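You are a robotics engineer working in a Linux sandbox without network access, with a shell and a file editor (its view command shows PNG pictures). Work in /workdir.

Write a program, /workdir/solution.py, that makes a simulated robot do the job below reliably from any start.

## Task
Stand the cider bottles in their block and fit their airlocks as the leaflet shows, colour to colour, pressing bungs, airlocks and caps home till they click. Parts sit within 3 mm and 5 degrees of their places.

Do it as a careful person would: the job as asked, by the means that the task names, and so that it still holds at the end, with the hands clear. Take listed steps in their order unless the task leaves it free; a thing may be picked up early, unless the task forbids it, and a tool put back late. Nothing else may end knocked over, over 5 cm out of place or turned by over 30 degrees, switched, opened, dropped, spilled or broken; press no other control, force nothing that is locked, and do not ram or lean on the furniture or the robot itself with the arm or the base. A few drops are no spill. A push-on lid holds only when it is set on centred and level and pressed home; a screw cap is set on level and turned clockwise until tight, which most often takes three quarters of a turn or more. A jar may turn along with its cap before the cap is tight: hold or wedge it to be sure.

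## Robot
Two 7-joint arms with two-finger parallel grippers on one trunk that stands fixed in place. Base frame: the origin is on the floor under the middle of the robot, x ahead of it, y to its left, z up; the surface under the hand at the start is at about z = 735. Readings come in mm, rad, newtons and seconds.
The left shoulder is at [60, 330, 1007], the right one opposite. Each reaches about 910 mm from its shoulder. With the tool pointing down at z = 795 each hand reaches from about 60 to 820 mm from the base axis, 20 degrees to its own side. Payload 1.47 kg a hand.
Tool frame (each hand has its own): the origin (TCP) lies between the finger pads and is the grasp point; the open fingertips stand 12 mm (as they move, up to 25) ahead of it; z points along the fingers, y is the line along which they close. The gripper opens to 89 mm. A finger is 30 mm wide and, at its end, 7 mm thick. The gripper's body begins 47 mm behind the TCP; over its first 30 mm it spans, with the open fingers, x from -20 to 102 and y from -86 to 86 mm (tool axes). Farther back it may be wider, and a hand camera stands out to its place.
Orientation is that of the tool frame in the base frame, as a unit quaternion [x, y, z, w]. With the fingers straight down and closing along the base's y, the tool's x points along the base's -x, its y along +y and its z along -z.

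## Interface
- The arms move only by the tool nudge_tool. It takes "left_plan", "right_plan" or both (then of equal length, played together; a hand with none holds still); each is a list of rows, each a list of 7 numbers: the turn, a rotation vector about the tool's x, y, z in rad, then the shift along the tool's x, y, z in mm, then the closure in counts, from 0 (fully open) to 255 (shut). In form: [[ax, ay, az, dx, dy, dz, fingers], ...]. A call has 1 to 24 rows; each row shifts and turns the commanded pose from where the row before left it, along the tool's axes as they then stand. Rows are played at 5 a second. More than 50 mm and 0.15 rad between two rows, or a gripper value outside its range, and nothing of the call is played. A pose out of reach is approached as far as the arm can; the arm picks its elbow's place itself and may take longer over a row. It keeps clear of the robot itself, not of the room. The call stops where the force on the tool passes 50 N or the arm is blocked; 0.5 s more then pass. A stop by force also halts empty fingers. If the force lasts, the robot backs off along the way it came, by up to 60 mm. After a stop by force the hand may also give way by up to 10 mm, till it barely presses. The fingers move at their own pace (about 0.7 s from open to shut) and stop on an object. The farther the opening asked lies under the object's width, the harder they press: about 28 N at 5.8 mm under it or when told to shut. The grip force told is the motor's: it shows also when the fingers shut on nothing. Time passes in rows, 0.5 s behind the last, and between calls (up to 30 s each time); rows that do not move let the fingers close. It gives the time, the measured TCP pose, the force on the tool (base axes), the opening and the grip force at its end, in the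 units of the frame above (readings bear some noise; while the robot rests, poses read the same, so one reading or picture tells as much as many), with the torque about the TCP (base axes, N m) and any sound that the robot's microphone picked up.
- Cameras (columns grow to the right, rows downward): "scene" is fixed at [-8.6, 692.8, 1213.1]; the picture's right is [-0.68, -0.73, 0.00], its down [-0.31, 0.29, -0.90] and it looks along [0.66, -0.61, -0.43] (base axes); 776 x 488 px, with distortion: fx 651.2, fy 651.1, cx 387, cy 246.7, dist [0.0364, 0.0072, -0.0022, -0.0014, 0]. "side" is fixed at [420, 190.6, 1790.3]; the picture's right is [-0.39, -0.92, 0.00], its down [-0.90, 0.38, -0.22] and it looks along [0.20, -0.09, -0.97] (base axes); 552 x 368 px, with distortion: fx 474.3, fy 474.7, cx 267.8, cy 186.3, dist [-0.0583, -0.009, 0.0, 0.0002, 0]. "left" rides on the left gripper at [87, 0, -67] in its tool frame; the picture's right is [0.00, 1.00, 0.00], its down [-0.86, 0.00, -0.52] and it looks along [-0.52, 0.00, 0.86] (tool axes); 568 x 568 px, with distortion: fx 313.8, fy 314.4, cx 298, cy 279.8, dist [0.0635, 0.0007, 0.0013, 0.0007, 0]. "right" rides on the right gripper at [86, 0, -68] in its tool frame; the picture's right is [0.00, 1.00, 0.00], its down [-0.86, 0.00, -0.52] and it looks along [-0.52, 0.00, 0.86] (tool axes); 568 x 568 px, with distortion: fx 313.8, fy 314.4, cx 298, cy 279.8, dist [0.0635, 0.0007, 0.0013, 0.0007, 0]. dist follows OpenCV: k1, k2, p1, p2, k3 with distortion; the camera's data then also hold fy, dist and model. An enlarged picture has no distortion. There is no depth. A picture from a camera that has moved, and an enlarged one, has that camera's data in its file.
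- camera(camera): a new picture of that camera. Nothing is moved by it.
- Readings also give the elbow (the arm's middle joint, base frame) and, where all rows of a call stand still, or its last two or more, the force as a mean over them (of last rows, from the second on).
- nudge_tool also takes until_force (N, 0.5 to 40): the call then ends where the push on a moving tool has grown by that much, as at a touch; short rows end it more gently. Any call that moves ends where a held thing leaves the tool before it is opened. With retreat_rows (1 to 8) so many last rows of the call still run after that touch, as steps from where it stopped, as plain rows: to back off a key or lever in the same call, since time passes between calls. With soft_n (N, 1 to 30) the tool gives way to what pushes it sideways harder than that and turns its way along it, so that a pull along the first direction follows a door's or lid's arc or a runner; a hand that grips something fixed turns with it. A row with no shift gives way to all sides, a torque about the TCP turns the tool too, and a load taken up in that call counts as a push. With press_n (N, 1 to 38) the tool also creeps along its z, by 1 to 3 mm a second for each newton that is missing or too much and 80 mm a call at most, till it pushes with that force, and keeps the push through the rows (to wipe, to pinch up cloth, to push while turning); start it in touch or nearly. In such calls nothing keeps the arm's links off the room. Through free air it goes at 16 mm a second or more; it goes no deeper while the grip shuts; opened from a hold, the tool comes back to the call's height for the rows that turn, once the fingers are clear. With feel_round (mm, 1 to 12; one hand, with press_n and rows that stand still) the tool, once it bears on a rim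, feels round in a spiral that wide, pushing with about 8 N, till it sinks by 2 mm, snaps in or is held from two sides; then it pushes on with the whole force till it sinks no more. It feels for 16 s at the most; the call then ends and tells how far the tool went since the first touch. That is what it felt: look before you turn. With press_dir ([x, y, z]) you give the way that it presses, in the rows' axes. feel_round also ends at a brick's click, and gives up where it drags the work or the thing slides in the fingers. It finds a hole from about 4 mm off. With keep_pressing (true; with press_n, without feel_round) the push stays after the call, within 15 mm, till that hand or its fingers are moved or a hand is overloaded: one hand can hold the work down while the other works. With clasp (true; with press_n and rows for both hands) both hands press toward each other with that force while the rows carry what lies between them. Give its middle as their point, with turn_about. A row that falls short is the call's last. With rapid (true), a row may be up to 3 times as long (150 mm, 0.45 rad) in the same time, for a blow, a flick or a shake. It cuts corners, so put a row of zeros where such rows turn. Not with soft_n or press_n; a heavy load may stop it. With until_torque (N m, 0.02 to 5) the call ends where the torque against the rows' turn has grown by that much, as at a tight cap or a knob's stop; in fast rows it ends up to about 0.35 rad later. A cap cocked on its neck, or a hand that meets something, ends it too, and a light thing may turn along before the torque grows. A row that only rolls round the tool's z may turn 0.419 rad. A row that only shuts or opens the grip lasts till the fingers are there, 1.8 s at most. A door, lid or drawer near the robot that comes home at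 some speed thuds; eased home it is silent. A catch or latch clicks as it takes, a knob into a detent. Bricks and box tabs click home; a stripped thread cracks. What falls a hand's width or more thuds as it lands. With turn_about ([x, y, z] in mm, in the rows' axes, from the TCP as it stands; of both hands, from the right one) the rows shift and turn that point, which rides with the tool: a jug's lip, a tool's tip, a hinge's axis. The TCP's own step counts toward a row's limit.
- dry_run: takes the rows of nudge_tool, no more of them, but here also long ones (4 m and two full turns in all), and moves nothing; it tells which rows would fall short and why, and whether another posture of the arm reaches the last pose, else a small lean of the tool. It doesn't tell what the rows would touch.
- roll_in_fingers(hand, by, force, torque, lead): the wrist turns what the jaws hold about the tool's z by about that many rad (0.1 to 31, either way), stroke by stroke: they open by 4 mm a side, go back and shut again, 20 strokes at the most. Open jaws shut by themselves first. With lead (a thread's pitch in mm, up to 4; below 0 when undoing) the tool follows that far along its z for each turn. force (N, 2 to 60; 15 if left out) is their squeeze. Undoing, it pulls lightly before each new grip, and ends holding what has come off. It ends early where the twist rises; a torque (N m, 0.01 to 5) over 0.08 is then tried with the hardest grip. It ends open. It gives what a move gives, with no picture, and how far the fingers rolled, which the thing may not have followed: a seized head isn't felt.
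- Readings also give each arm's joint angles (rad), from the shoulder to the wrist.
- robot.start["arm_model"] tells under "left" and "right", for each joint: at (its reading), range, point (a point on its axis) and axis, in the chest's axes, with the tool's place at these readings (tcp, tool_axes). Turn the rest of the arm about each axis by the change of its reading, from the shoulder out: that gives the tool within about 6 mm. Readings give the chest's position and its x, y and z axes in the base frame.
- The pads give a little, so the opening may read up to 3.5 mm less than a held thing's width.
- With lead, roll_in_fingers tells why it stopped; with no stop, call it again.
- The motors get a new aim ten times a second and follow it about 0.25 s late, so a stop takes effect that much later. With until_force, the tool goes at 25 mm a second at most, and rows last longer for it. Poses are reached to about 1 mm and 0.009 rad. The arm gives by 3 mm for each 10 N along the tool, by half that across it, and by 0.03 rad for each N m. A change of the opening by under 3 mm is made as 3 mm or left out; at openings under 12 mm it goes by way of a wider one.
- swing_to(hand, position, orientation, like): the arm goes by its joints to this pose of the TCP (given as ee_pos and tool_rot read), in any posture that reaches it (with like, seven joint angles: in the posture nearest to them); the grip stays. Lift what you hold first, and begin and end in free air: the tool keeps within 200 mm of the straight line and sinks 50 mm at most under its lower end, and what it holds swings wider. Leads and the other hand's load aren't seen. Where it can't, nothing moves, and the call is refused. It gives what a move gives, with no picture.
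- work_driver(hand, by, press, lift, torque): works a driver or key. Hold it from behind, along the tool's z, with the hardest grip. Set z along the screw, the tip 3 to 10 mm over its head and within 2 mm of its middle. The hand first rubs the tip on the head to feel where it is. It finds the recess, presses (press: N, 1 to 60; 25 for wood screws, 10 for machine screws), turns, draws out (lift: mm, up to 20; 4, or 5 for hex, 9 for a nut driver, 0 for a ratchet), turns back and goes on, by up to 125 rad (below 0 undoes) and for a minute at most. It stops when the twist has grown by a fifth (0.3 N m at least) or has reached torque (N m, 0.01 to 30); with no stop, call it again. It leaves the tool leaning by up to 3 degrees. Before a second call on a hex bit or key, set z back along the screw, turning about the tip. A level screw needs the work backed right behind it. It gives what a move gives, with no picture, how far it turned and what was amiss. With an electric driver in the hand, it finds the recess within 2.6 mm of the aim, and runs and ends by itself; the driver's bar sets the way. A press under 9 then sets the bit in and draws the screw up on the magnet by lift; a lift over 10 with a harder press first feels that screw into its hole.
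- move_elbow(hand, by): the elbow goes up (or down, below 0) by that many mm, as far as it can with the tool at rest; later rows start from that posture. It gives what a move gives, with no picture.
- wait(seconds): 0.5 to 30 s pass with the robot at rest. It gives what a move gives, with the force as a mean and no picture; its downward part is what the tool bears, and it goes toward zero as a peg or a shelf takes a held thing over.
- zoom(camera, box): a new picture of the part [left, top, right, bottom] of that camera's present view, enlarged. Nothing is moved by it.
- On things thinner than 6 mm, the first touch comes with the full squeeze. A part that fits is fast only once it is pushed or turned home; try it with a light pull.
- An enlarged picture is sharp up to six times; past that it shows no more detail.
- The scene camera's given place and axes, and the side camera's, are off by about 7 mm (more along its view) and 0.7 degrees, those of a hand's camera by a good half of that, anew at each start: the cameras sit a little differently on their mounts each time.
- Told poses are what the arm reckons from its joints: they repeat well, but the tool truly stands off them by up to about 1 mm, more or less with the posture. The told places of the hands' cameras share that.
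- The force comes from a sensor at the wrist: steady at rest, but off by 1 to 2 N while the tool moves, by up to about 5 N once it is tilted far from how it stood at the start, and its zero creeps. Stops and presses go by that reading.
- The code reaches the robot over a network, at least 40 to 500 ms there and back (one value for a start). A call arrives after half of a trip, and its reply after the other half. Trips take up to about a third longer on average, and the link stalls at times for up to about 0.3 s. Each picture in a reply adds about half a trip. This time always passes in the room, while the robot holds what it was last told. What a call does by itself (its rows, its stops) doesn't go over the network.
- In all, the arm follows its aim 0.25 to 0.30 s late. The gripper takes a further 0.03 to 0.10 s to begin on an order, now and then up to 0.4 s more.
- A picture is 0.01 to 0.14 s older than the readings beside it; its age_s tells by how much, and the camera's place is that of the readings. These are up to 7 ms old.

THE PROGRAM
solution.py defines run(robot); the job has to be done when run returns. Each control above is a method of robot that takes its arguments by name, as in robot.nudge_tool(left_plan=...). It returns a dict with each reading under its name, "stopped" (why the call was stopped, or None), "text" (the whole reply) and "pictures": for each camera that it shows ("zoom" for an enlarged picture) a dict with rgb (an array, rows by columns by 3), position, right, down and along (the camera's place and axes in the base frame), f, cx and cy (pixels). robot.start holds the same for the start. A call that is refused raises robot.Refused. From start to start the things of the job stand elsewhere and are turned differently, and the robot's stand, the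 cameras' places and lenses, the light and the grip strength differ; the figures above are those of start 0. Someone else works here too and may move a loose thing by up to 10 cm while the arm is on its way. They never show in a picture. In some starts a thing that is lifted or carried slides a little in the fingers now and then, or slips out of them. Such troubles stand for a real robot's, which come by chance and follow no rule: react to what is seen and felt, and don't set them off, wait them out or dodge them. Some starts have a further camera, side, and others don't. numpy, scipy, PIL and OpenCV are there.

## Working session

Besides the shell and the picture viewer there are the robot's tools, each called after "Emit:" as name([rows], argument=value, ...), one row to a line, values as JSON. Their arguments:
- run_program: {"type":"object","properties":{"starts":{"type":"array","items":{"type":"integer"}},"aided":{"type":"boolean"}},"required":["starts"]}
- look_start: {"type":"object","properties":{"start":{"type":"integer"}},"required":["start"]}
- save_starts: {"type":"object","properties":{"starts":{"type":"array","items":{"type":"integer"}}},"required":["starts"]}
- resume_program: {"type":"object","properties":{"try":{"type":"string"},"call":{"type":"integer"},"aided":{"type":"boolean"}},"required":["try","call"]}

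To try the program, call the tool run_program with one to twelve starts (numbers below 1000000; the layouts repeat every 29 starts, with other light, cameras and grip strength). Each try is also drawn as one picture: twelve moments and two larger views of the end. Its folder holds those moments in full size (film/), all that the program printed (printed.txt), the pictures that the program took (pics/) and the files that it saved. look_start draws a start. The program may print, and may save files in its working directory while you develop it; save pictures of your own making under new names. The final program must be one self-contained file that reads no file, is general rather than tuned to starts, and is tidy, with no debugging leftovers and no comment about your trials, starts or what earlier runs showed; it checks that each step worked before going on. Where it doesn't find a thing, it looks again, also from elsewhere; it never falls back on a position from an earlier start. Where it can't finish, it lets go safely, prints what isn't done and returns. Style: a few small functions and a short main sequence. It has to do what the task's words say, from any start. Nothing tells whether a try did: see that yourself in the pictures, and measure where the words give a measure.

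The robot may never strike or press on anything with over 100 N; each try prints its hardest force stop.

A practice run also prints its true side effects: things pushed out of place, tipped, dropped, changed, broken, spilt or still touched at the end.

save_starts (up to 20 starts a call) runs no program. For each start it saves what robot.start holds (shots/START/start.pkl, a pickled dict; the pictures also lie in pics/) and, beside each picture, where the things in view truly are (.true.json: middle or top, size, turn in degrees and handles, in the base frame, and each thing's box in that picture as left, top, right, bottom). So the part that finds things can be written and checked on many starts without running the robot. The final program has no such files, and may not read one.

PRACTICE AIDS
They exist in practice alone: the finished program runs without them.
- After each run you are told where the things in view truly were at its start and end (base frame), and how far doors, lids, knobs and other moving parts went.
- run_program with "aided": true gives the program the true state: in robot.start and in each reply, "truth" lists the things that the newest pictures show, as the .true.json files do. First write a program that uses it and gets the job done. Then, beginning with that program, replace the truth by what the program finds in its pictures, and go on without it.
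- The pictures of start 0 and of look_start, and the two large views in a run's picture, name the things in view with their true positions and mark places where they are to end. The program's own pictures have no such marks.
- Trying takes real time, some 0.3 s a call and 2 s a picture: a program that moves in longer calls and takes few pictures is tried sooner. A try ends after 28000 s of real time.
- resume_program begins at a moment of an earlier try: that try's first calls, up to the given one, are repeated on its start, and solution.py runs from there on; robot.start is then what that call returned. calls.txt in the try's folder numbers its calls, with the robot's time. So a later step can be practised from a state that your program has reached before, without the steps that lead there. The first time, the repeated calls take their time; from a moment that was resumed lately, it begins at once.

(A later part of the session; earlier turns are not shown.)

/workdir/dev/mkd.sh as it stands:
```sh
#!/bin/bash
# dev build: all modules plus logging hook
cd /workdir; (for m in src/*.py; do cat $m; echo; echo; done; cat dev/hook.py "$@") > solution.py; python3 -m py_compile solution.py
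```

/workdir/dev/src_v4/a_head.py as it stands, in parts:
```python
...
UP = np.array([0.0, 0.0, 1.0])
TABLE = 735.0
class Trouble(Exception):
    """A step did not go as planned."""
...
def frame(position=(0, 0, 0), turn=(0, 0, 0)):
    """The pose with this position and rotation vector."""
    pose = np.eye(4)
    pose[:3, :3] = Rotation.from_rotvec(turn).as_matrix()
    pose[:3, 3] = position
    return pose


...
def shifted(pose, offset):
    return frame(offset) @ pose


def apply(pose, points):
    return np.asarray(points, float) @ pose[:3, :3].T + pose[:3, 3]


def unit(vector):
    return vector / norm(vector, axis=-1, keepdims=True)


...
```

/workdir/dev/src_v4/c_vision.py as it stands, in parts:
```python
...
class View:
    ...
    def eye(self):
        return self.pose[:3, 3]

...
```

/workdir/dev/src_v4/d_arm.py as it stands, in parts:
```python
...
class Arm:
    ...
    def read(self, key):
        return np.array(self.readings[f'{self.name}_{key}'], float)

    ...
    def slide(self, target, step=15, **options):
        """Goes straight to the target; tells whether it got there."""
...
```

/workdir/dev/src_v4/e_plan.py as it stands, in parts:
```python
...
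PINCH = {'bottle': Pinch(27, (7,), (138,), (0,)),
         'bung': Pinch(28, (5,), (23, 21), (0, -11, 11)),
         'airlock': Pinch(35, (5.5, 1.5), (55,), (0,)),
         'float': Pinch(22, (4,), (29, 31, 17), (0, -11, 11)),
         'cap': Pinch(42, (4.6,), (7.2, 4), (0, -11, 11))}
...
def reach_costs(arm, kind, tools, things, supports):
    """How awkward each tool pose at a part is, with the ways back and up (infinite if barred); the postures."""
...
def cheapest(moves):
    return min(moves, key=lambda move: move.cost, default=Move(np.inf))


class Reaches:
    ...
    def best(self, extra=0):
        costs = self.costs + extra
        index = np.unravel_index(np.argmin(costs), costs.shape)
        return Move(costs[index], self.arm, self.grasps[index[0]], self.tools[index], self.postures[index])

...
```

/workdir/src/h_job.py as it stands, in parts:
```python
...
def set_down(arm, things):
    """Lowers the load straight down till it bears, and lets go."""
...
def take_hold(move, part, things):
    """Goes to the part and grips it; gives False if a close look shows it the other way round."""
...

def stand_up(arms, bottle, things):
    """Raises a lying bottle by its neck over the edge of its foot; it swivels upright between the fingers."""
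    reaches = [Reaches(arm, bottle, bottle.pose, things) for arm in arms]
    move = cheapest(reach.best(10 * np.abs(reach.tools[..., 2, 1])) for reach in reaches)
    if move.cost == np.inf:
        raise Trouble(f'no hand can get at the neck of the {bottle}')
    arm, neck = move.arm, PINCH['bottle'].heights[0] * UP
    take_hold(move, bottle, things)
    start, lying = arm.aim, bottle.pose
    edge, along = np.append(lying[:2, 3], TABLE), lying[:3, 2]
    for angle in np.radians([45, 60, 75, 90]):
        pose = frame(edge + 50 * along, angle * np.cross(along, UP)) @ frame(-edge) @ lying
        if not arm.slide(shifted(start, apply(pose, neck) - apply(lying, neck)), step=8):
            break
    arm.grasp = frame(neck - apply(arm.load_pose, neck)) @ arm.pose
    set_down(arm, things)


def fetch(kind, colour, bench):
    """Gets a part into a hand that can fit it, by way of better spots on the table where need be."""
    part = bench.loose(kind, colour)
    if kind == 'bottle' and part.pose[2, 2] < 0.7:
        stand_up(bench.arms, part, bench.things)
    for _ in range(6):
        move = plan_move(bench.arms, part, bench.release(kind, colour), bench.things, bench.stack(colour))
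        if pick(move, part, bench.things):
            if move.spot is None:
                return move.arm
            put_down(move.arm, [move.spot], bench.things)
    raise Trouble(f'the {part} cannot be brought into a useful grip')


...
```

```bash
cd /workdir; for s in 2 3 5 6 7 8 9 10; do echo == $s; sed -n '/PRINT laid/,$p' runs/048_start$s/log.txt | grep -v "cal \|survey\|lined\|block\|insert" | cut -c1-170 | head -22; done
```

```text
== 2
[80] PRINT laid [('red bottle', array([332.,  40., 764.]), np.float64(0.0))]
[85]    loc red bottle d [-0.8  0.2 -0.3] r [0.  0.  1.1] sh0.48 n1 w36.7 err[-1.7  1.6 -0. ] tilt90/90
[88]    loc red bottle d [-0.9  0.4  1.4] r [-0.   0.   0.1] sh0.59 n1 w36.7 err[-2.6  2.1  1.4] tilt90/90
[94]    let_go red bottle at [378.8  13.  729.2] tilt 0.0
[98] == pick red bottle [378.8  13.  810.1] right cost 0.6 phi -15 
[101]    loc red bottle d [  4.3 -14.2   0.1] r [ 0.  0. -0.] sh0.06 n9 w36.7 err[-51.9  16.9   0.2] tilt0/0
[101] PRINT Trouble: the red bottle is not where it was expected.
[124] == pick red bottle [434.2 -17.3 810.1] right cost 0.6 phi -15 
[128]    loc red bottle d [-0.6 -0.2  0.6] r [ 0.  0. -0.] sh0.48 n1 w36.7 err[-1.4  0.5  0.7] tilt0/0
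[131]    loc red bottle d [0.1 0.4 0. ] r [ 0.  0. -0.] sh0.47 n1 w36.7 err[-1.3  0.9  0.7] tilt0/0
[134]    grip red bottle d [ 0.4  0.8 -0.8] r [-0.  -0.5 -0.1] sh0.51 n5 w27.2 err[-1.1  1.2  1.9] tilt1/0
[143]    grip red bottle d [-0.9 -1.1  1.3] r [0.2 0.  0.1] sh0.50 n5 w27.2 err[-0.8  2.1  1.2] tilt0/1
[145]     r {'until_force': 4} F [-0.2  0.6 -2.5] w 27.2 z 903.6  stopped in row 17 (right hand): the force on the tool changed by as much as was asked; the
[145]    let_go red bottle at [619.3  66.4 747.8] tilt 0.2
[150]    loc red bottle d [ 0.  -0.1  0.4] r [0. 0. 0.] sh0.53 n1 w36.7 err[-0.9  1.9  1.6] tilt0/0
[150] cpu 140 wall 909
== 3
[79] PRINT laid [('red bottle', array([ 392., -153.,  764.]), np.float64(0.0))]
[83]    loc red bottle d [ 0.1 -0.9  0.5] r [0.  0.  0.6] sh0.39 n9 w36.9 err[-0.8 -0.3  0.8] tilt90/90
[86]    loc red bottle d [-0.3 -0.7  0.2] r [ 0. -0.  0.] sh0.59 n1 w36.9 err[-1.2 -1.   1. ] tilt90/90
[92]    let_go red bottle at [ 407.1 -102.3  728.4] tilt 0.0
[93]     r {} F [ 0.1  0.9 -3.1] w 26.4 z 884.7  stopped in row 1 (right hand): the held thing left the tool; the commanded pose is now the
[96] == pick red bottle [ 407.1 -102.3  810.1] right cost 0.4 phi -0 
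[99]    loc red bottle d [ -2.2 -16.3  -0.2] r [-0. -0. -0.] sh0.10 n9 w37.2 err[ 1.9  3.4 45.9] tilt0/90
[99] PRINT Trouble: the red bottle is not where it was expected.
[126]    loc red bottle d [-0.7 -0.9 -3.2] r [0.  0.  0.9] sh0.36 n9 w36.9 err[-0.3  0.9 -1.6] tilt91/90
[129]    loc red bottle d [-0.7 -1.5  3.1] r [-0.  -0.   0.1] sh0.61 n1 w36.9 err[-0.9 -0.6  1.4] tilt91/90
[135]    let_go red bottle at [416.8 -71.1 729. ] tilt 0.0
[139] == pick red bottle [416.8 -71.1 810.1] right cost 0.4 phi -0 
[142]    loc red bottle d [ -3.6 -12.4   0.1] r [-0.  0. -0.] sh0.12 n9 w37.2 err[-20.8 -76.5   0.2] tilt0/0
[142] PRINT Trouble: the red bottle is not where it was expected.
[185] == pick red bottle [433.7  -5.5 810.1] right cost 0.4 phi -0 
[190]    loc red bottle d [-0.4 -1.8 -1.1] r [0. 0. 0.] sh0.54 n1 w36.9 err[-0.7 -0.3 -1. ] tilt0/0
[193]    loc red bottle d [0.2 0.3 0.2] r [0. 0. 0.] sh0.56 n1 w36.9 err[-0.5  0.1 -0.7] tilt0/0
[196]    grip red bottle d [0.3 0.2 0. ] r [ 0.3 -0.3  0. ] sh0.57 n5 w27.3 err[-1.  -0.4 -0.3] tilt0/0
[205]    grip red bottle d [-0.4 -1.7 -0.7] r [ 0.4 -0.   0. ] sh0.51 n5 w27.3 err[-1.   2.  -0.1] tilt1/0
[207]     r {'until_force': 4} F [ 0.2  0.6 -2.4] w 27.3 z 901.9  stopped in row 17 (right hand): the force on the tool changed by as much as was asked; the
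[207]    let_go red bottle at [ 633.  -115.9  747.2] tilt 0.2
[212]    loc red bottle d [ 1.1 -1.1 -0.5] r [0. 0. 0.] sh0.46 n1 w37.2 err[-0.2  1.2 -0.6] tilt0/0
== 5
[77] PRINT laid [('red bottle', array([ 362., -185.,  764.]), np.float64(0.0))]
[83]    loc red bottle d [ 3.2  1.2 -0.6] r [0.  0.  0.4] sh0.51 n1 w36.7 err[ 2.6  1.3 -0.3] tilt90/90
[86]    loc red bottle d [-0.7 -0.2 -0.3] r [ 0.  -0.  -0.1] sh0.55 n1 w36.7 err[ 2.   1.1 -0.5] tilt90/90
[92]    let_go red bottle at [ 416.9 -183.7  729.3] tilt 0.0
[96] == pick red bottle [ 416.9 -183.7  810.1] left cost 0.4 phi -0 
[99]    loc red bottle d [-10.8   2.7  -0.1] r [ 0. -0.  0.] sh0.10 n9 w37.4 err[-34.9   2.    0. ] tilt0/0
[99] PRINT Trouble: the red bottle is not where it was expected.
[121] == pick red bottle [ 441.1 -182.9  810.1] right cost 0.4 phi -0 
[125]    loc red bottle d [-0.3  0.2 -0.9] r [0. 0. 0.] sh0.50 n1 w36.7 err[-0.2  0.3 -0.8] tilt0/0
[128]    loc red bottle d [0.3 0.1 0.3] r [0. 0. 0.] sh0.51 n1 w36.7 err[ 0.1  0.4 -0.6] tilt0/0
[131]    grip red bottle d [ 0.9 -0.1 -0.8] r [ 0.2 -0.2  0. ] sh0.54 n5 w26.9 err[ 0.2  0.6 -0.4] tilt0/0
[136]    grip red bottle d [ 0.8 -0.8  0.5] r [ 0.1  0.4 -0. ] sh0.49 n5 w26.9 err[-0.1  1.8  0.8] tilt0/0
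[138]     r {'until_force': 4} F [ 0.2  0.7 -1.9] w 26.9 z 902.9  stopped in row 17 (right hand): the force on the tool changed by as much as was asked; the
[138]    let_go red bottle at [580.7  39.7 747.6] tilt 0.4
[143]    loc red bottle d [0.3 0.7 1.1] r [0. 0. 0.] sh0.42 n1 w37.4 err[-0.7  1.8  1. ] tilt0/0
[143] cpu 111 wall 794
== 6
[74] PRINT laid [('red bottle', array([ 608., -210.,  764.]), np.float64(-0.04))]
[78]    loc red bottle d [ 0.3  1.6 -2.1] r [-0.  -0.   0.1] sh0.31 n9 w36.8 err[ 1.9  2.1 -2.5] tilt92/90
[81]    loc red bottle d [-3.   2.3  0.9] r [0.  0.  2.8] sh0.39 n9 w36.8 err[-1.1  4.4 -1.5] tilt92/90
[87]    let_go red bottle at [ 640.4 -170.4  730.1] tilt 0.2
[91] == pick red bottle [ 640.4 -170.4  810.1] right cost 1.1 phi 30 
[97]    loc red bottle d [10.7 -0.2  0.8] r [ 0. -0. -0.] sh0.12 n9 w37.6 err[14.1  1.4 46.9] tilt0/90
[97] PRINT Trouble: the red bottle is not where it was expected.
[124]    loc red bottle d [ 0.1  2.1 -2.3] r [ 0.  -0.  -0.5] sh0.38 n9 w36.8 err[ 1.8  3.1 -3.2] tilt92/90
[127]    loc red bottle d [-2.6 -2.2  4.2] r [-0.   0.   0.1] sh0.51 n1 w36.8 err[-0.8  0.9  1. ] tilt92/90
[134]     r {'until_force': 4} F [-0.1 -0.1 -4.7] w 26.8 z 888.2  stopped in row 2 (right hand): the force on the tool changed by as much as was asked; the 
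[134]    let_go red bottle at [ 674.5 -133.5  732.3] tilt 0.1
[138] == pick red bottle [ 674.5 -133.5  810.1] right cost 1.0 phi 30 
[147]    loc red bottle d [  0.3 -12.4   0.7] r [0. 0. 0.] sh0.15 n9 w37.6 err[-14.3 -29.9  46.8] tilt0/90
[147] PRINT Trouble: the red bottle is not where it was expected.
[194]    loc red bottle d [-1.3  1.4 -1.2] r [-0.  -0.  -0.4] sh0.50 n1 w36.8 err[-0.6  0.4 -0.9] tilt90/90
[197]    loc red bottle d [-0.8  0.   0.2] r [-0.  -0.   0.1] sh0.54 n1 w36.8 err[-1.4  0.4 -0.7] tilt90/90
[203]    let_go red bottle at [728.7 -80.5 730.1] tilt 0.1
[207] == pick red bottle [728.7 -80.5 810.1] right cost 1.0 phi 30 
[214]    loc red bottle d [-0.8 -1.5 -1.2] r [-0.  0.  0.] sh0.53 n1 w37.2 err[-0.1  1.9 -1.1] tilt0/0
[217]    loc red bottle d [-0.1  0.2  0.3] r [-0.  0.  0.] sh0.53 n1 w37.2 err[-0.2  2.1 -0.8] tilt0/0
[220]    grip red bottle d [-0.1  0.3  1.2] r [ 0.1  0.3 -0. ] sh0.49 n5 w26.8 err[ 0.5  2.  -0.7] tilt0/0
[232]    grip red bottle d [ 0.8 -0.2 -0.1] r [ 0. -1. -0.] sh0.53 n5 w26.8 err[-0.5  1.3 -0.7] tilt1/1
== 7
[79] PRINT laid [('red bottle', array([398., 119., 764.]), np.float64(0.0))]
[83]    loc red bottle d [-1.6 -1.4 -1. ] r [ 0.  -0.  -0.1] sh0.45 n1 w36.7 err[-0.7  1.4 -0.7] tilt90/90
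[86]    loc red bottle d [0.  0.9 1.1] r [-0.  -0.  -0.1] sh0.59 n1 w36.7 err[-0.7  2.2  0.4] tilt90/90
[92]    let_go red bottle at [396.5  64.8 729.4] tilt 0.0
[96] == pick red bottle [396.5  64.8 810.1] right cost 1.9 phi 45 
[101]    loc red bottle d [-0.7  2.5 -0.7] r [0. 0. 0.] sh0.10 n9 w37.3 err[-0.2 59.2 -0.6] tilt0/0
[101] PRINT Trouble: the red bottle is not where it was expected.
[125] == pick red bottle [396.1   9.1 810.1] left cost 0.6 phi -15 
[131]    loc red bottle d [ 0.6 -2.   0.2] r [-0.  0. -0.] sh0.45 n1 w36.7 err[ 0.6 -0.9  0.3] tilt0/0
[134]    loc red bottle d [ 0.1 -0.1 -0.2] r [-0.  0. -0.] sh0.46 n1 w36.7 err[ 0.7 -1.   0.1] tilt0/0
[137]    grip red bottle d [ 0.3 -0.9  0.2] r [-0.2 -0.2 -0.1] sh0.38 n5 w26.8 err[ 1.  -1.3 -0.1] tilt0/0
[146]    grip red bottle d [-1.7  1.2  5. ] r [ 0.  -0.9  0.1] sh0.48 n5 w26.5 err[ 1.2 -0.4  1.5] tilt1/1
[148]     l {'until_force': 4} F [-0.1  0.3 -2. ] w 26.5 z 908.1  stopped in row 17 (left hand): the force on the tool changed by as much as was asked; the 
[148]    let_go red bottle at [754.5 147.6 747.8] tilt 0.1
[153]    loc red bottle d [0.2 0.6 1.1] r [0. 0. 0.] sh0.46 n1 w37.3 err[-0.2  0.1  0.5] tilt0/0
[153] cpu 125 wall 743
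== 8
[76] PRINT laid [('red bottle', array([ 420., -139.,  764.]), np.float64(0.0))]
[79]    loc red bottle d [-0.7 -0.2 -0.7] r [-0.  -0.   0.6] sh0.49 n1 w36.9 err[-0.2  0.1 -0.4] tilt90/90
[82]    loc red bottle d [-0.5 -1.1  0.6] r [0. 0. 0.] sh0.60 n1 w36.9 err[-0.7 -1.   0.2] tilt90/90
[88]    let_go red bottle at [423.9 -88.  728.7] tilt 0.0
[92] == pick red bottle [423.9 -88.  810.1] right cost 1.0 phi 30 
[97]    loc red bottle d [ 5.8  0.1 -0. ] r [ 0.  0. -0.] sh0.04 n9 w37.2 err[ -1.3 -53.9   0.1] tilt0/0
[97] PRINT Trouble: the red bottle is not where it was expected.
[119] == pick red bottle [431.7 -32.9 810.1] left cost 1.0 phi 30 
[125]    loc red bottle d [-1.2 -1.1 -0.9] r [ 0.  0. -0.] sh0.58 n1 w36.9 err[-0.5 -0.  -0.8] tilt0/0
[128]    loc red bottle d [ 0.1 -0.1  0.3] r [ 0.  0. -0.] sh0.53 n1 w36.9 err[-0.4 -0.2 -0.6] tilt0/0
[131]    grip red bottle d [-0.7 -0.   1.2] r [-0.   0.9  0. ] sh0.48 n5 w26.4 err[-1.1 -0.  -0.8] tilt1/0
[143]    grip red bottle d [ 2.  -0.9 -1.3] r [-0.1 -0.2  0.1] sh0.45 n5 w26.4 err[-0.5 -0.9 -0.3] tilt0/1
[145]     l {'until_force': 4} F [ 1.5  1.5 -1.7] w 26.4 z 900.1  stopped in row 17 (left hand): the force on the tool changed by as much as was asked; the 
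[145]    let_go red bottle at [740.3  54.5 746.5] tilt 0.5
[150]    loc red bottle d [ 1.3  0.6 -0. ] r [0. 0. 0.] sh0.29 n9 w37.2 err[-0.6 -0.8 -0.6] tilt0/0
[150] cpu 130 wall 864
== 9
[80] PRINT laid [('green bottle', array([344.,  -1., 764.]), np.float64(0.0))]
[85]    loc green bottle d [ 0.9  0.1 -0.8] r [ 0. -0.  0.] sh0.46 n1 w36.7 err[ 0.2 -0.2 -0.5] tilt90/90
[88]    loc green bottle d [-1.3  0.1  0.7] r [ 0.   0.  -0.1] sh0.54 n1 w36.7 err[-1.1 -0.1  0.3] tilt90/90
[94]    let_go green bottle at [393.8  11.3 728.7] tilt 0.0
[98] == pick green bottle [393.8  11.3 810.1] right cost 0.4 phi -0 
[101]    loc green bottle d [-12.1   5.3   0. ] r [0. 0. 0.] sh0.12 n9 w37.1 err[-68.3  -9.3   0.1] tilt0/0
[101] PRINT Trouble: the green bottle is not where it was expected.
[124] == pick green bottle [450.2  26.6 810.1] right cost 0.4 phi -0 
[129]    loc green bottle d [ 0.1  0.4 -0.5] r [0. 0. 0.] sh0.55 n1 w36.7 err[ 0.4  1.  -0.4] tilt0/0
[132]    loc green bottle d [-0.1 -0.   0.2] r [0. 0. 0.] sh0.53 n1 w36.7 err[ 0.3  1.  -0.2] tilt0/0
[135]    grip green bottle d [-0.1  0.1 -0.1] r [ 0.1 -0.4 -0. ] sh0.53 n5 w27.3 err[-0.4  0.8 -0.2] tilt0/0
[145]    grip green bottle d [ 0.2 -0.1  0.4] r [0. 0. 0.] sh0.55 n5 w27.3 err[-0.5  0.6 -0.4] tilt0/0
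[147]     r {'until_force': 4} F [-0.9  0.5 -2.3] w 27.3 z 902.4  stopped in row 17 (right hand): the force on the tool changed by as much as was asked; the
[147]    let_go green bottle at [ 465.8 -178.1  746.6] tilt 0.3
[152]    loc green bottle d [-0.7 -0.1  0.6] r [0. 0. 0.] sh0.53 n1 w37.1 err[-0.7  0.5 -0.3] tilt0/0
[152] cpu 125 wall 851
== 10
[74] PRINT laid [('green bottle', array([439., -69., 764.]), np.float64(0.0))]
[74] PRINT Trouble: no hand can get at the neck of the green bottle.
[96] PRINT Trouble: no hand can get at the neck of the green bottle.
[142]    loc green bottle d [ 0.1 -0.7 -1.2] r [ 0.  -0.   1.2] sh0.54 n1 w30.8 err[ 0.1 -0.5 -0.9] tilt90/90
[145]    loc green bottle d [ 0.2  1.5 -0.4] r [ 0.  -0.  -0.2] sh0.54 n1 w31.5 err[-0.6 -0.1 -1.3] tilt90/90
[151]    let_go green bottle at [485.1 -94.9 729.2] tilt 0.0
[155] == pick green bottle [485.1 -94.9 810.1] left cost 0.4 phi -0 
[160]    loc green bottle d [-15.3  -1.4  -0.2] r [ 0. -0.  0.] sh0.10 n9 w37.4 err[-9.3  5.7 45.9] tilt0/90
[160] PRINT Trouble: the green bottle is not where it was expected.
[206]    loc green bottle d [ 1.   0.2 -1.2] r [-0.  -0.   0.2] sh0.53 n1 w36.8 err[ 1.  -0.5 -0.9] tilt90/90
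[209]    loc green bottle d [-0.1 -0.7  0.6] r [-0.   0.  -0.2] sh0.55 n1 w36.8 err[ 0.9 -1.2 -0.2] tilt90/90
[213]    SHORT [-1.4 -3.8  3. ] [ 0.7  0.5  0.   1.6 -0.   1.1 -1.5] 0.653, -0.007, 2.019, -0.003, 1.772, -0.389] right_elbow: [-66.0, -279.0, 1272.1] left joints allow a
[214]     l {'until_force': 4} F [ 0.3 -1.  -3.5] w 27.3 z 894.3  stopped in row 4 (left hand): the force on the tool changed by as much as was asked; the c
[214]    let_go green bottle at [491.2 -93.4 739.3] tilt 0.8
[218] == pick green bottle [491.2 -93.4 810.1] left cost 0.4 phi -0 
[221]    loc green bottle d [-0.1 -2.9 -0.9] r [-0. -0.  0.] sh0.57 n1 w37.1 err[ 2.2 -0.3 -0.8] tilt0/0
[224]    loc green bottle d [ 0.2 -0.   0.3] r [-0. -0.  0.] sh0.53 n1 w37.1 err[ 2.4 -0.3 -0.5] tilt0/0
[227]    grip green bottle d [ 0.1 -0.8  0.4] r [-0.6 -0.4  0. ] sh0.55 n5 w27.3 err[ 1.4 -0.6 -0.4] tilt1/1
[236]    grip green bottle d [-0.4  0.2  0.4] r [ 0.2  0.5 -0. ] sh0.53 n5 w27.3 err[ 0.2  0.1 -0.9] tilt0/1
[238]     l {'until_force': 4} F [ 0.4 -0.3 -2.5] w 27.3 z 902.0  stopped in row 17 (left hand): the force on the tool changed by as much as was asked; the 
[238]    let_go green bottle at [453.1  32.  745.9] tilt 0.2
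[243]    loc green bottle d [ 0.8 -0.5 -0. ] r [0. 0. 0.] sh0.45 n1 w37.1 err[-0.2  0.2 -0.8] tilt0/0
```

```bash
cd /workdir; python3 - <<'P'
s=open('src/h_job.py').read()
a=s.index('def stand_up('); b=s.index('def fetch(')
new='''def stand_up(arms, bottle, things):
    """Raises a lying bottle by its neck: it swivels half of the way in the fingers, and the hand turns it the rest."""
    lying, neck = bottle.pose, PINCH['bottle'].heights[0] * UP
    drag = 50 * lying[:3, 2]
    edge = np.append(lying[:2, 3], TABLE) + drag
    tips = [frame(edge, angle * unit(np.cross(drag, UP))) @ frame(-edge) for angle in np.radians([15, 30, 45])]
    leaning = tips[-1] @ shifted(lying, drag)
    lift, moves = frame(apply(leaning, neck) - apply(lying, neck)), []
    for reach in (Reaches(arm, bottle, lying, things) for arm in arms):
        ends = tips[-1] @ lift @ reach.tools.reshape(-1, 4, 4)
        costs, _ = reach_costs(reach.arm, 'bottle', ends, [thing for thing in things if thing is not bottle], ())
        moves.append(reach.best(10 * np.abs(reach.tools[..., 2, 1]) + np.minimum(costs, 30).reshape(reach.costs.shape)))
    move = cheapest(moves)
    if move.cost == np.inf:
        raise Trouble(f'no hand can get at the neck of the {bottle}')
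    arm = move.arm
    take_hold(move, bottle, things)
    raised = lift @ arm.aim
    arm.grasp = inv(shifted(leaning, apply(bottle.pose, neck) - apply(lying, neck))) @ raised
    if not all(arm.slide(tip @ raised, step=8) for tip in (np.eye(4), *tips)):
        raise Trouble(f'the {bottle} did not come upright')
    set_down(arm, things)


'''
open('src/h_job.py','w').write(s[:a]+new+s[b:])
P
awk 'length>120' src/*.py; bash dev/mkd.sh dev/xt.py
```

```text
(no output)
```

Emit:
run_program(starts=[2,3,6,8,10,11,12,13], aided=true)

```text
start 2: the program ran to its end; ended at 242 s after 128 calls; force stops 0; side effects: none; picture: runs/049_start2/film.png
truly, at the start (base frame, mm): bottle block middle [675.0, 71.0, 758.0], turned 12.0 degrees; apple cider bottle middle [646.0, 233.0, 810.0], turned 62.0 degrees; float middle [496.0, 231.0, 752.0], turned -71.0 degrees; pear cider bottle middle [516.0, -133.0, 810.0], turned 3.0 degrees; float middle [740.0, -187.0, 752.0], turned 35.0 degrees; bung middle [411.0, 108.0, 750.0], turned 1.0 degrees; airlock middle [434.0, 302.0, 753.0], turned -106.0 degrees; airlock cap middle [660.0, 495.0, 741.0], turned -118.0 degrees; bung middle [512.0, -224.0, 750.0], turned -126.0 degrees; airlock middle [510.0, 95.0, 753.0], turned 86.0 degrees; airlock cap middle [847.0, -301.0, 741.0], turned 64.0 degrees; airlock holder middle [644.0, -210.0, 748.0], turned -90.0 degrees; airlock holder middle [644.0, 390.0, 748.0], turned -90.0 degrees
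truly, at the end (base frame, mm): bottle block middle [675.0, 71.0, 758.0], turned 12.0 degrees; apple cider bottle middle [620.0, 66.0, 822.0], turned -134.0 degrees; float middle [496.0, 231.0, 752.0], turned -71.0 degrees; pear cider bottle middle [516.0, -133.0, 810.0], turned 3.0 degrees; float middle [740.0, -187.0, 752.0], turned 35.0 degrees; bung middle [411.0, 108.0, 750.0], turned 1.0 degrees; airlock middle [434.0, 302.0, 753.0], turned -106.0 degrees; airlock cap middle [660.0, 495.0, 741.0], turned -118.0 degrees; bung middle [512.0, -224.0, 750.0], turned -126.0 degrees; airlock middle [510.0, 95.0, 753.0], turned 86.0 degrees; airlock cap middle [847.0, -301.0, 741.0], turned 64.0 degrees; airlock holder middle [644.0, -210.0, 748.0], turned -90.0 degrees; leaflet middle [941.0, 79.0, 868.0], turned -82.0 degrees; airlock holder middle [644.0, 390.0, 748.0], turned -90.0 degrees
calls 127 laid [('red bottle', array([339.,  53., 764.]), np.float64(0.0))]

start 3: the program ran to its end; ended at 291 s after 152 calls; force stops 0; side effects: none; picture: runs/049_start3/film.png
truly, at the start (base frame, mm): bottle block middle [688.0, -126.0, 758.0], turned -2.0 degrees; apple cider bottle middle [646.0, 170.0, 810.0], turned -28.0 degrees; float middle [541.0, -78.0, 752.0], turned -86.0 degrees; pear cider bottle middle [661.0, 54.0, 810.0], turned 139.0 degrees; float middle [529.0, 109.0, 752.0], turned 50.0 degrees; bung middle [622.0, 302.0, 747.0], turned 109.0 degrees; airlock middle [554.0, 23.0, 753.0], turned 80.0 degrees; airlock cap middle [447.0, 41.0, 741.0], turned -126.0 degrees; bung middle [619.0, -230.0, 750.0], turned 178.0 degrees; airlock middle [493.0, -182.0, 753.0], turned 73.0 degrees; airlock cap middle [670.0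, -404.0, 741.0], turned -64.0 degrees; airlock holder middle [644.0, -310.0, 748.0], turned -90.0 degrees; airlock holder middle [558.0, 277.0, 748.0], turned -114.0 degrees
truly, at the end (base frame, mm): bottle block middle [688.0, -126.0, 758.0], turned -2.0 degrees; apple cider bottle middle [633.0, -117.0, 822.0], turned -16.0 degrees; float middle [541.0, -78.0, 752.0], turned -86.0 degrees; pear cider bottle middle [661.0, 54.0, 810.0], turned 139.0 degrees; float middle [529.0, 109.0, 752.0], turned 50.0 degrees; bung middle [622.0, 302.0, 747.0], turned 109.0 degrees; airlock middle [554.0, 23.0, 753.0], turned 80.0 degrees; airlock cap middle [447.0, 41.0, 741.0], turned -126.0 degrees; bung middle [619.0, -230.0, 750.0], turned 178.0 degrees; airlock middle [493.0, -182.0, 753.0], turned 73.0 degrees; airlock cap middle [670.0, -404.0, 741.0], turned -64.0 degrees; airlock holder middle [644.0, -310.0, 748.0], turned -90.0 degrees; leaflet middle [948.0, -76.0, 868.0], turned -89.0 degrees
calls 151 laid [('red bottle', array([ 348., -130.,  764.]), np.float64(0.0))]|Trouble: the red bottle is not where it was expected.

start 6: the program ran to its end; ended at 199 s after 118 calls; force stops 0; side effects: none; picture: runs/049_start6/film.png
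truly, at the start (base frame, mm): bottle block middle [681.0, 104.0, 758.0], turned 144.0 degrees; apple cider bottle middle [484.0, 39.0, 810.0], turned -128.0 degrees; float middle [505.0, 180.0, 752.0], turned -177.0 degrees; pear cider bottle middle [705.0, -92.0, 810.0], turned -50.0 degrees; float middle [539.0, -410.0, 752.0], turned 87.0 degrees; bung middle [737.0, 367.0, 750.0], turned 29.0 degrees; airlock middle [487.0, 353.0, 753.0], turned -111.0 degrees; airlock cap middle [586.0, -60.0, 741.0], turned 53.0 degrees; bung middle [404.0, -41.0, 750.0], turned 149.0 degrees; airlock middle [662.0, -195.0, 753.0], turned 162.0 degrees; airlock cap middle [368.0, -121.0, 741.0], turned -47.0 degrees; airlock holder middle [644.0, 290.0, 748.0], turned -90.0 degrees
truly, at the end (base frame, mm): bottle block middle [681.0, 104.0, 758.0], turned 144.0 degrees; apple cider bottle middle [723.0, 66.0, 822.0], turned -169.0 degrees; float middle [505.0, 180.0, 752.0], turned -177.0 degrees; pear cider bottle middle [705.0, -92.0, 810.0], turned -50.0 degrees; float middle [539.0, -410.0, 752.0], turned 87.0 degrees; bung middle [737.0, 367.0, 750.0], turned 29.0 degrees; airlock middle [487.0, 353.0, 753.0], turned -111.0 degrees; airlock cap middle [586.0, -60.0, 741.0], turned 53.0 degrees; bung middle [404.0, -41.0, 750.0], turned 149.0 degrees; airlock middle [662.0, -195.0, 753.0], turned 162.0 degrees; airlock cap middle [368.0, -121.0, 741.0], turned -47.0 degrees; leaflet middle [937.0, -36.0, 868.0], turned -91.0 degrees; airlock holder middle [644.0, 290.0, 748.0], turned -90.0 degrees; airlock holder middle [644.0, -310.0, 748.0], turned -90.0 degrees
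calls 117 laid [('red bottle', array([498., -72., 764.]), np.float64(0.0))]

start 8: the program ran to its end; ended at 303 s after 154 calls; force stops 0; side effects: none; picture: runs/049_start8/film.png
truly, at the start (base frame, mm): bottle block middle [688.0, 35.0, 758.0], turned -153.0 degrees; apple cider bottle middle [661.0, 203.0, 810.0], turned -71.0 degrees; float middle [559.0, 414.0, 752.0], turned 103.0 degrees; pear cider bottle middle [766.0, -271.0, 810.0], turned -111.0 degrees; float middle [842.0, -142.0, 752.0], turned -7.0 degrees; bung middle [548.0, 174.0, 750.0], turned 25.0 degrees; airlock middle [763.0, 356.0, 753.0], turned -55.0 degrees; airlock cap middle [333.0, 192.0, 741.0], turned -38.0 degrees; bung middle [510.0, -80.0, 750.0], turned -37.0 degrees; airlock middle [492.0, -210.0, 753.0], turned -6.0 degrees; airlock cap middle [430.0, 71.0, 741.0], turned -33.0 degrees; airlock holder middle [644.0, 340.0, 748.0], turned -90.0 degrees; airlock holder middle [644.0, -260.0, 748.0], turned -90.0 degrees
truly, at the end (base frame, mm): bottle block middle [688.0, 35.0, 758.0], turned -153.0 degrees; apple cider bottle middle [741.0, 56.0, 822.0], turned -102.0 degrees; float middle [559.0, 414.0, 752.0], turned 103.0 degrees; pear cider bottle middle [766.0, -271.0, 810.0], turned -111.0 degrees; float middle [842.0, -142.0, 752.0], turned -7.0 degrees; bung middle [548.0, 174.0, 750.0], turned 25.0 degrees; airlock middle [763.0, 356.0, 753.0], turned -55.0 degrees; airlock cap middle [333.0, 192.0, 741.0], turned -38.0 degrees; bung middle [510.0, -80.0, 750.0], turned -37.0 degrees; airlock middle [492.0, -210.0, 753.0], turned -6.0 degrees; airlock cap middle [570.0, 129.0, 741.0], turned -42.0 degrees; leaflet middle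 [942.0, 102.0, 868.0], turned -86.0 degrees; airlock holder middle [644.0, 340.0, 748.0], turned -90.0 degrees; airlock holder middle [644.0, -260.0, 748.0], turned -90.0 degrees
calls 153 laid [('red bottle', array([395.,  55., 764.]), np.float64(0.0))]|Trouble: the red bottle did not come upright.

start 10: the program ran to its end; ended at 329 s after 148 calls; force stops 0; side effects: pressed on porch wall east with the arm or base; picture: runs/049_start10/film.png
truly, at the start (base frame, mm): bottle block middle [506.0, 46.0, 758.0], turned -171.0 degrees; apple cider bottle middle [568.0, 193.0, 810.0], turned -56.0 degrees; float middle [676.0, 501.0, 752.0], turned -86.0 degrees; pear cider bottle middle [543.0, -156.0, 810.0], turned 130.0 degrees; float middle [677.0, 64.0, 752.0], turned 147.0 degrees; bung middle [730.0, 543.0, 750.0], turned -80.0 degrees; airlock middle [680.0, 336.0, 753.0], turned -119.0 degrees; airlock cap middle [669.0, 242.0, 741.0], turned 122.0 degrees; bung middle [760.0, 51.0, 750.0], turned -64.0 degrees; airlock middle [775.0, 131.0, 753.0], turned 148.0 degrees; airlock cap middle [739.0, -278.0, 741.0], turned -173.0 degrees
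truly, at the end (base frame, mm): bottle block middle [506.0, 46.0, 758.0], turned -171.0 degrees; apple cider bottle middle [568.0, 193.0, 810.0], turned -56.0 degrees; float middle [676.0, 501.0, 752.0], turned -86.0 degrees; pear cider bottle middle [453.0, 32.0, 822.0], turned -90.0 degrees; float middle [677.0, 64.0, 752.0], turned 147.0 degrees; bung middle [730.0, 543.0, 750.0], turned -80.0 degrees; airlock middle [680.0, 336.0, 753.0], turned -119.0 degrees; airlock cap middle [669.0, 242.0, 741.0], turned 122.0 degrees; bung middle [760.0, 51.0, 750.0], turned -64.0 degrees; airlock middle [775.0, 131.0, 753.0], turned 148.0 degrees; airlock cap middle [739.0, -278.0, 741.0], turned -173.0 degrees; airlock holder middle [694.0, -160.0, 748.0], turned -90.0 degrees
calls 147 laid [('green bottle', array([ 490., -207.,  764.]), np.float64(0.0))]|Trouble: the green bottle did not come upright.

start 11: the program ran to its end; ended at 336 s after 164 calls; force stops 0; side effects: none; picture: runs/049_start11/film.png
truly, at the start (base frame, mm): bottle block middle [491.0, 43.0, 758.0], turned 154.0 degrees; apple cider bottle middle [866.0, 46.0, 810.0], turned -115.0 degrees; float middle [731.0, 89.0, 752.0], turned 124.0 degrees; pear cider bottle middle [588.0, -110.0, 810.0], turned 158.0 degrees; float middle [746.0, -122.0, 752.0], turned 21.0 degrees; bung middle [815.0, 182.0, 750.0], turned -140.0 degrees; airlock middle [590.0, 362.0, 753.0], turned 131.0 degrees; airlock cap middle [751.0, 154.0, 741.0], turned 120.0 degrees; bung middle [723.0, -64.0, 750.0], turned -154.0 degrees; airlock middle [584.0, -254.0, 753.0], turned 126.0 degrees; airlock cap middle [663.0, 80.0, 741.0], turned 151.0 degrees; airlock holder middle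 [744.0, 340.0, 748.0], turned -90.0 degrees
truly, at the end (base frame, mm): bottle block middle [491.0, 43.0, 758.0], turned 154.0 degrees; apple cider bottle middle [540.0, 13.0, 822.0], turned 99.0 degrees; float middle [731.0, 89.0, 752.0], turned 124.0 degrees; pear cider bottle middle [588.0, -110.0, 810.0], turned 158.0 degrees; float middle [746.0, -122.0, 752.0], turned 21.0 degrees; bung middle [815.0, 182.0, 750.0], turned -140.0 degrees; airlock middle [590.0, 362.0, 753.0], turned 131.0 degrees; airlock cap middle [751.0, 154.0, 741.0], turned 120.0 degrees; bung middle [723.0, -64.0, 750.0], turned -154.0 degrees; airlock middle [584.0, -254.0, 753.0], turned 126.0 degrees; airlock cap middle [663.0, 80.0, 741.0], turned 151.0 degrees; airlock holder middle [744.0, -260.0, 748.0], turned -90.0 degrees; airlock holder middle [744.0, 340.0, 748.0], turned -90.0 degrees
calls 163 laid [('red bottle', array([321., -45., 764.]), np.float64(0.0))]

start 12: the program ran to its end; ended at 214 s after 119 calls; force stops 0; side effects: none; picture: runs/049_start12/film.png
truly, at the start (base frame, mm): bottle block middle [413.0, -136.0, 758.0], turned -159.0 degrees; apple cider bottle middle [500.0, 13.0, 810.0], turned -160.0 degrees; float middle [666.0, 155.0, 752.0], turned 27.0 degrees; pear cider bottle middle [733.0, -253.0, 810.0], turned 16.0 degrees; float middle [714.0, -40.0, 752.0], turned 153.0 degrees; bung middle [592.0, 70.0, 750.0], turned 157.0 degrees; airlock middle [498.0, 152.0, 753.0], turned -176.0 degrees; airlock cap middle [592.0, -48.0, 741.0], turned -75.0 degrees; bung middle [588.0, -262.0, 750.0], turned -131.0 degrees; airlock middle [740.0, -158.0, 753.0], turned -82.0 degrees; airlock cap middle [799.0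, -408.0, 741.0], turned -139.0 degrees; airlock holder middle [644.0, 240.0, 748.0], turned -90.0 degrees; airlock holder middle [644.0, -360.0, 748.0], turned -90.0 degrees
truly, at the end (base frame, mm): bottle block middle [413.0, -136.0, 758.0], turned -159.0 degrees; apple cider bottle middle [500.0, 13.0, 810.0], turned -160.0 degrees; float middle [666.0, 155.0, 752.0], turned 27.0 degrees; pear cider bottle middle [362.0, -160.0, 822.0], turned -118.0 degrees; float middle [714.0, -40.0, 752.0], turned 153.0 degrees; bung middle [592.0, 70.0, 750.0], turned 157.0 degrees; airlock middle [498.0, 152.0, 753.0], turned -176.0 degrees; airlock cap middle [592.0, -48.0, 741.0], turned -75.0 degrees; bung middle [588.0, -262.0, 750.0], turned -131.0 degrees; airlock middle [740.0, -158.0, 753.0], turned -82.0 degrees; airlock cap middle [799.0, -408.0, 741.0], turned -139.0 degrees; airlock holder middle [644.0, -360.0, 748.0], turned -90.0 degrees
calls 118 laid [('green bottle', array([295., 138., 764.]), np.float64(0.0))]

start 13: the program ran to its end; ended at 260 s after 144 calls; force stops 0; side effects: none; picture: runs/049_start13/film.png
truly, at the start (base frame, mm): bottle block middle [525.0, 154.0, 758.0], turned 84.0 degrees; apple cider bottle middle [798.0, 164.0, 810.0], turned 17.0 degrees; float middle [408.0, 261.0, 752.0], turned -163.0 degrees; pear cider bottle middle [522.0, -154.0, 810.0], turned 89.0 degrees; float middle [765.0, 67.0, 752.0], turned 23.0 degrees; bung middle [502.0, 448.0, 750.0], turned 2.0 degrees; airlock middle [680.0, 138.0, 753.0], turned -144.0 degrees; airlock cap middle [659.0, 253.0, 741.0], turned 17.0 degrees; bung middle [557.0, -8.0, 750.0], turned -172.0 degrees; airlock middle [757.0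, -179.0, 778.0], turned 41.0 degrees; airlock cap middle [690.0, 33.0, 741.0], turned 123.0 degrees; airlock holder middle [694.0, 390.0, 748.0], turned -90.0 degrees
truly, at the end (base frame, mm): bottle block middle [525.0, 154.0, 758.0], turned 84.0 degrees; apple cider bottle middle [798.0, 164.0, 810.0], turned 17.0 degrees; float middle [408.0, 261.0, 752.0], turned -163.0 degrees; pear cider bottle middle [525.0, 210.0, 822.0], turned 90.0 degrees; float middle [765.0, 67.0, 752.0], turned 23.0 degrees; bung middle [502.0, 448.0, 750.0], turned 2.0 degrees; airlock middle [680.0, 138.0, 753.0], turned -144.0 degrees; airlock cap middle [659.0, 253.0, 741.0], turned 17.0 degrees; bung middle [557.0, -8.0, 750.0], turned -172.0 degrees; airlock middle [757.0, -179.0, 778.0], turned 41.0 degrees; airlock cap middle [690.0, 33.0, 741.0], turned 123.0 degrees; airlock holder middle [694.0, 390.0, 748.0], turned -90.0 degrees
calls 143 laid [('green bottle', array([321., -57., 764.]), np.float64(0.0))]
```

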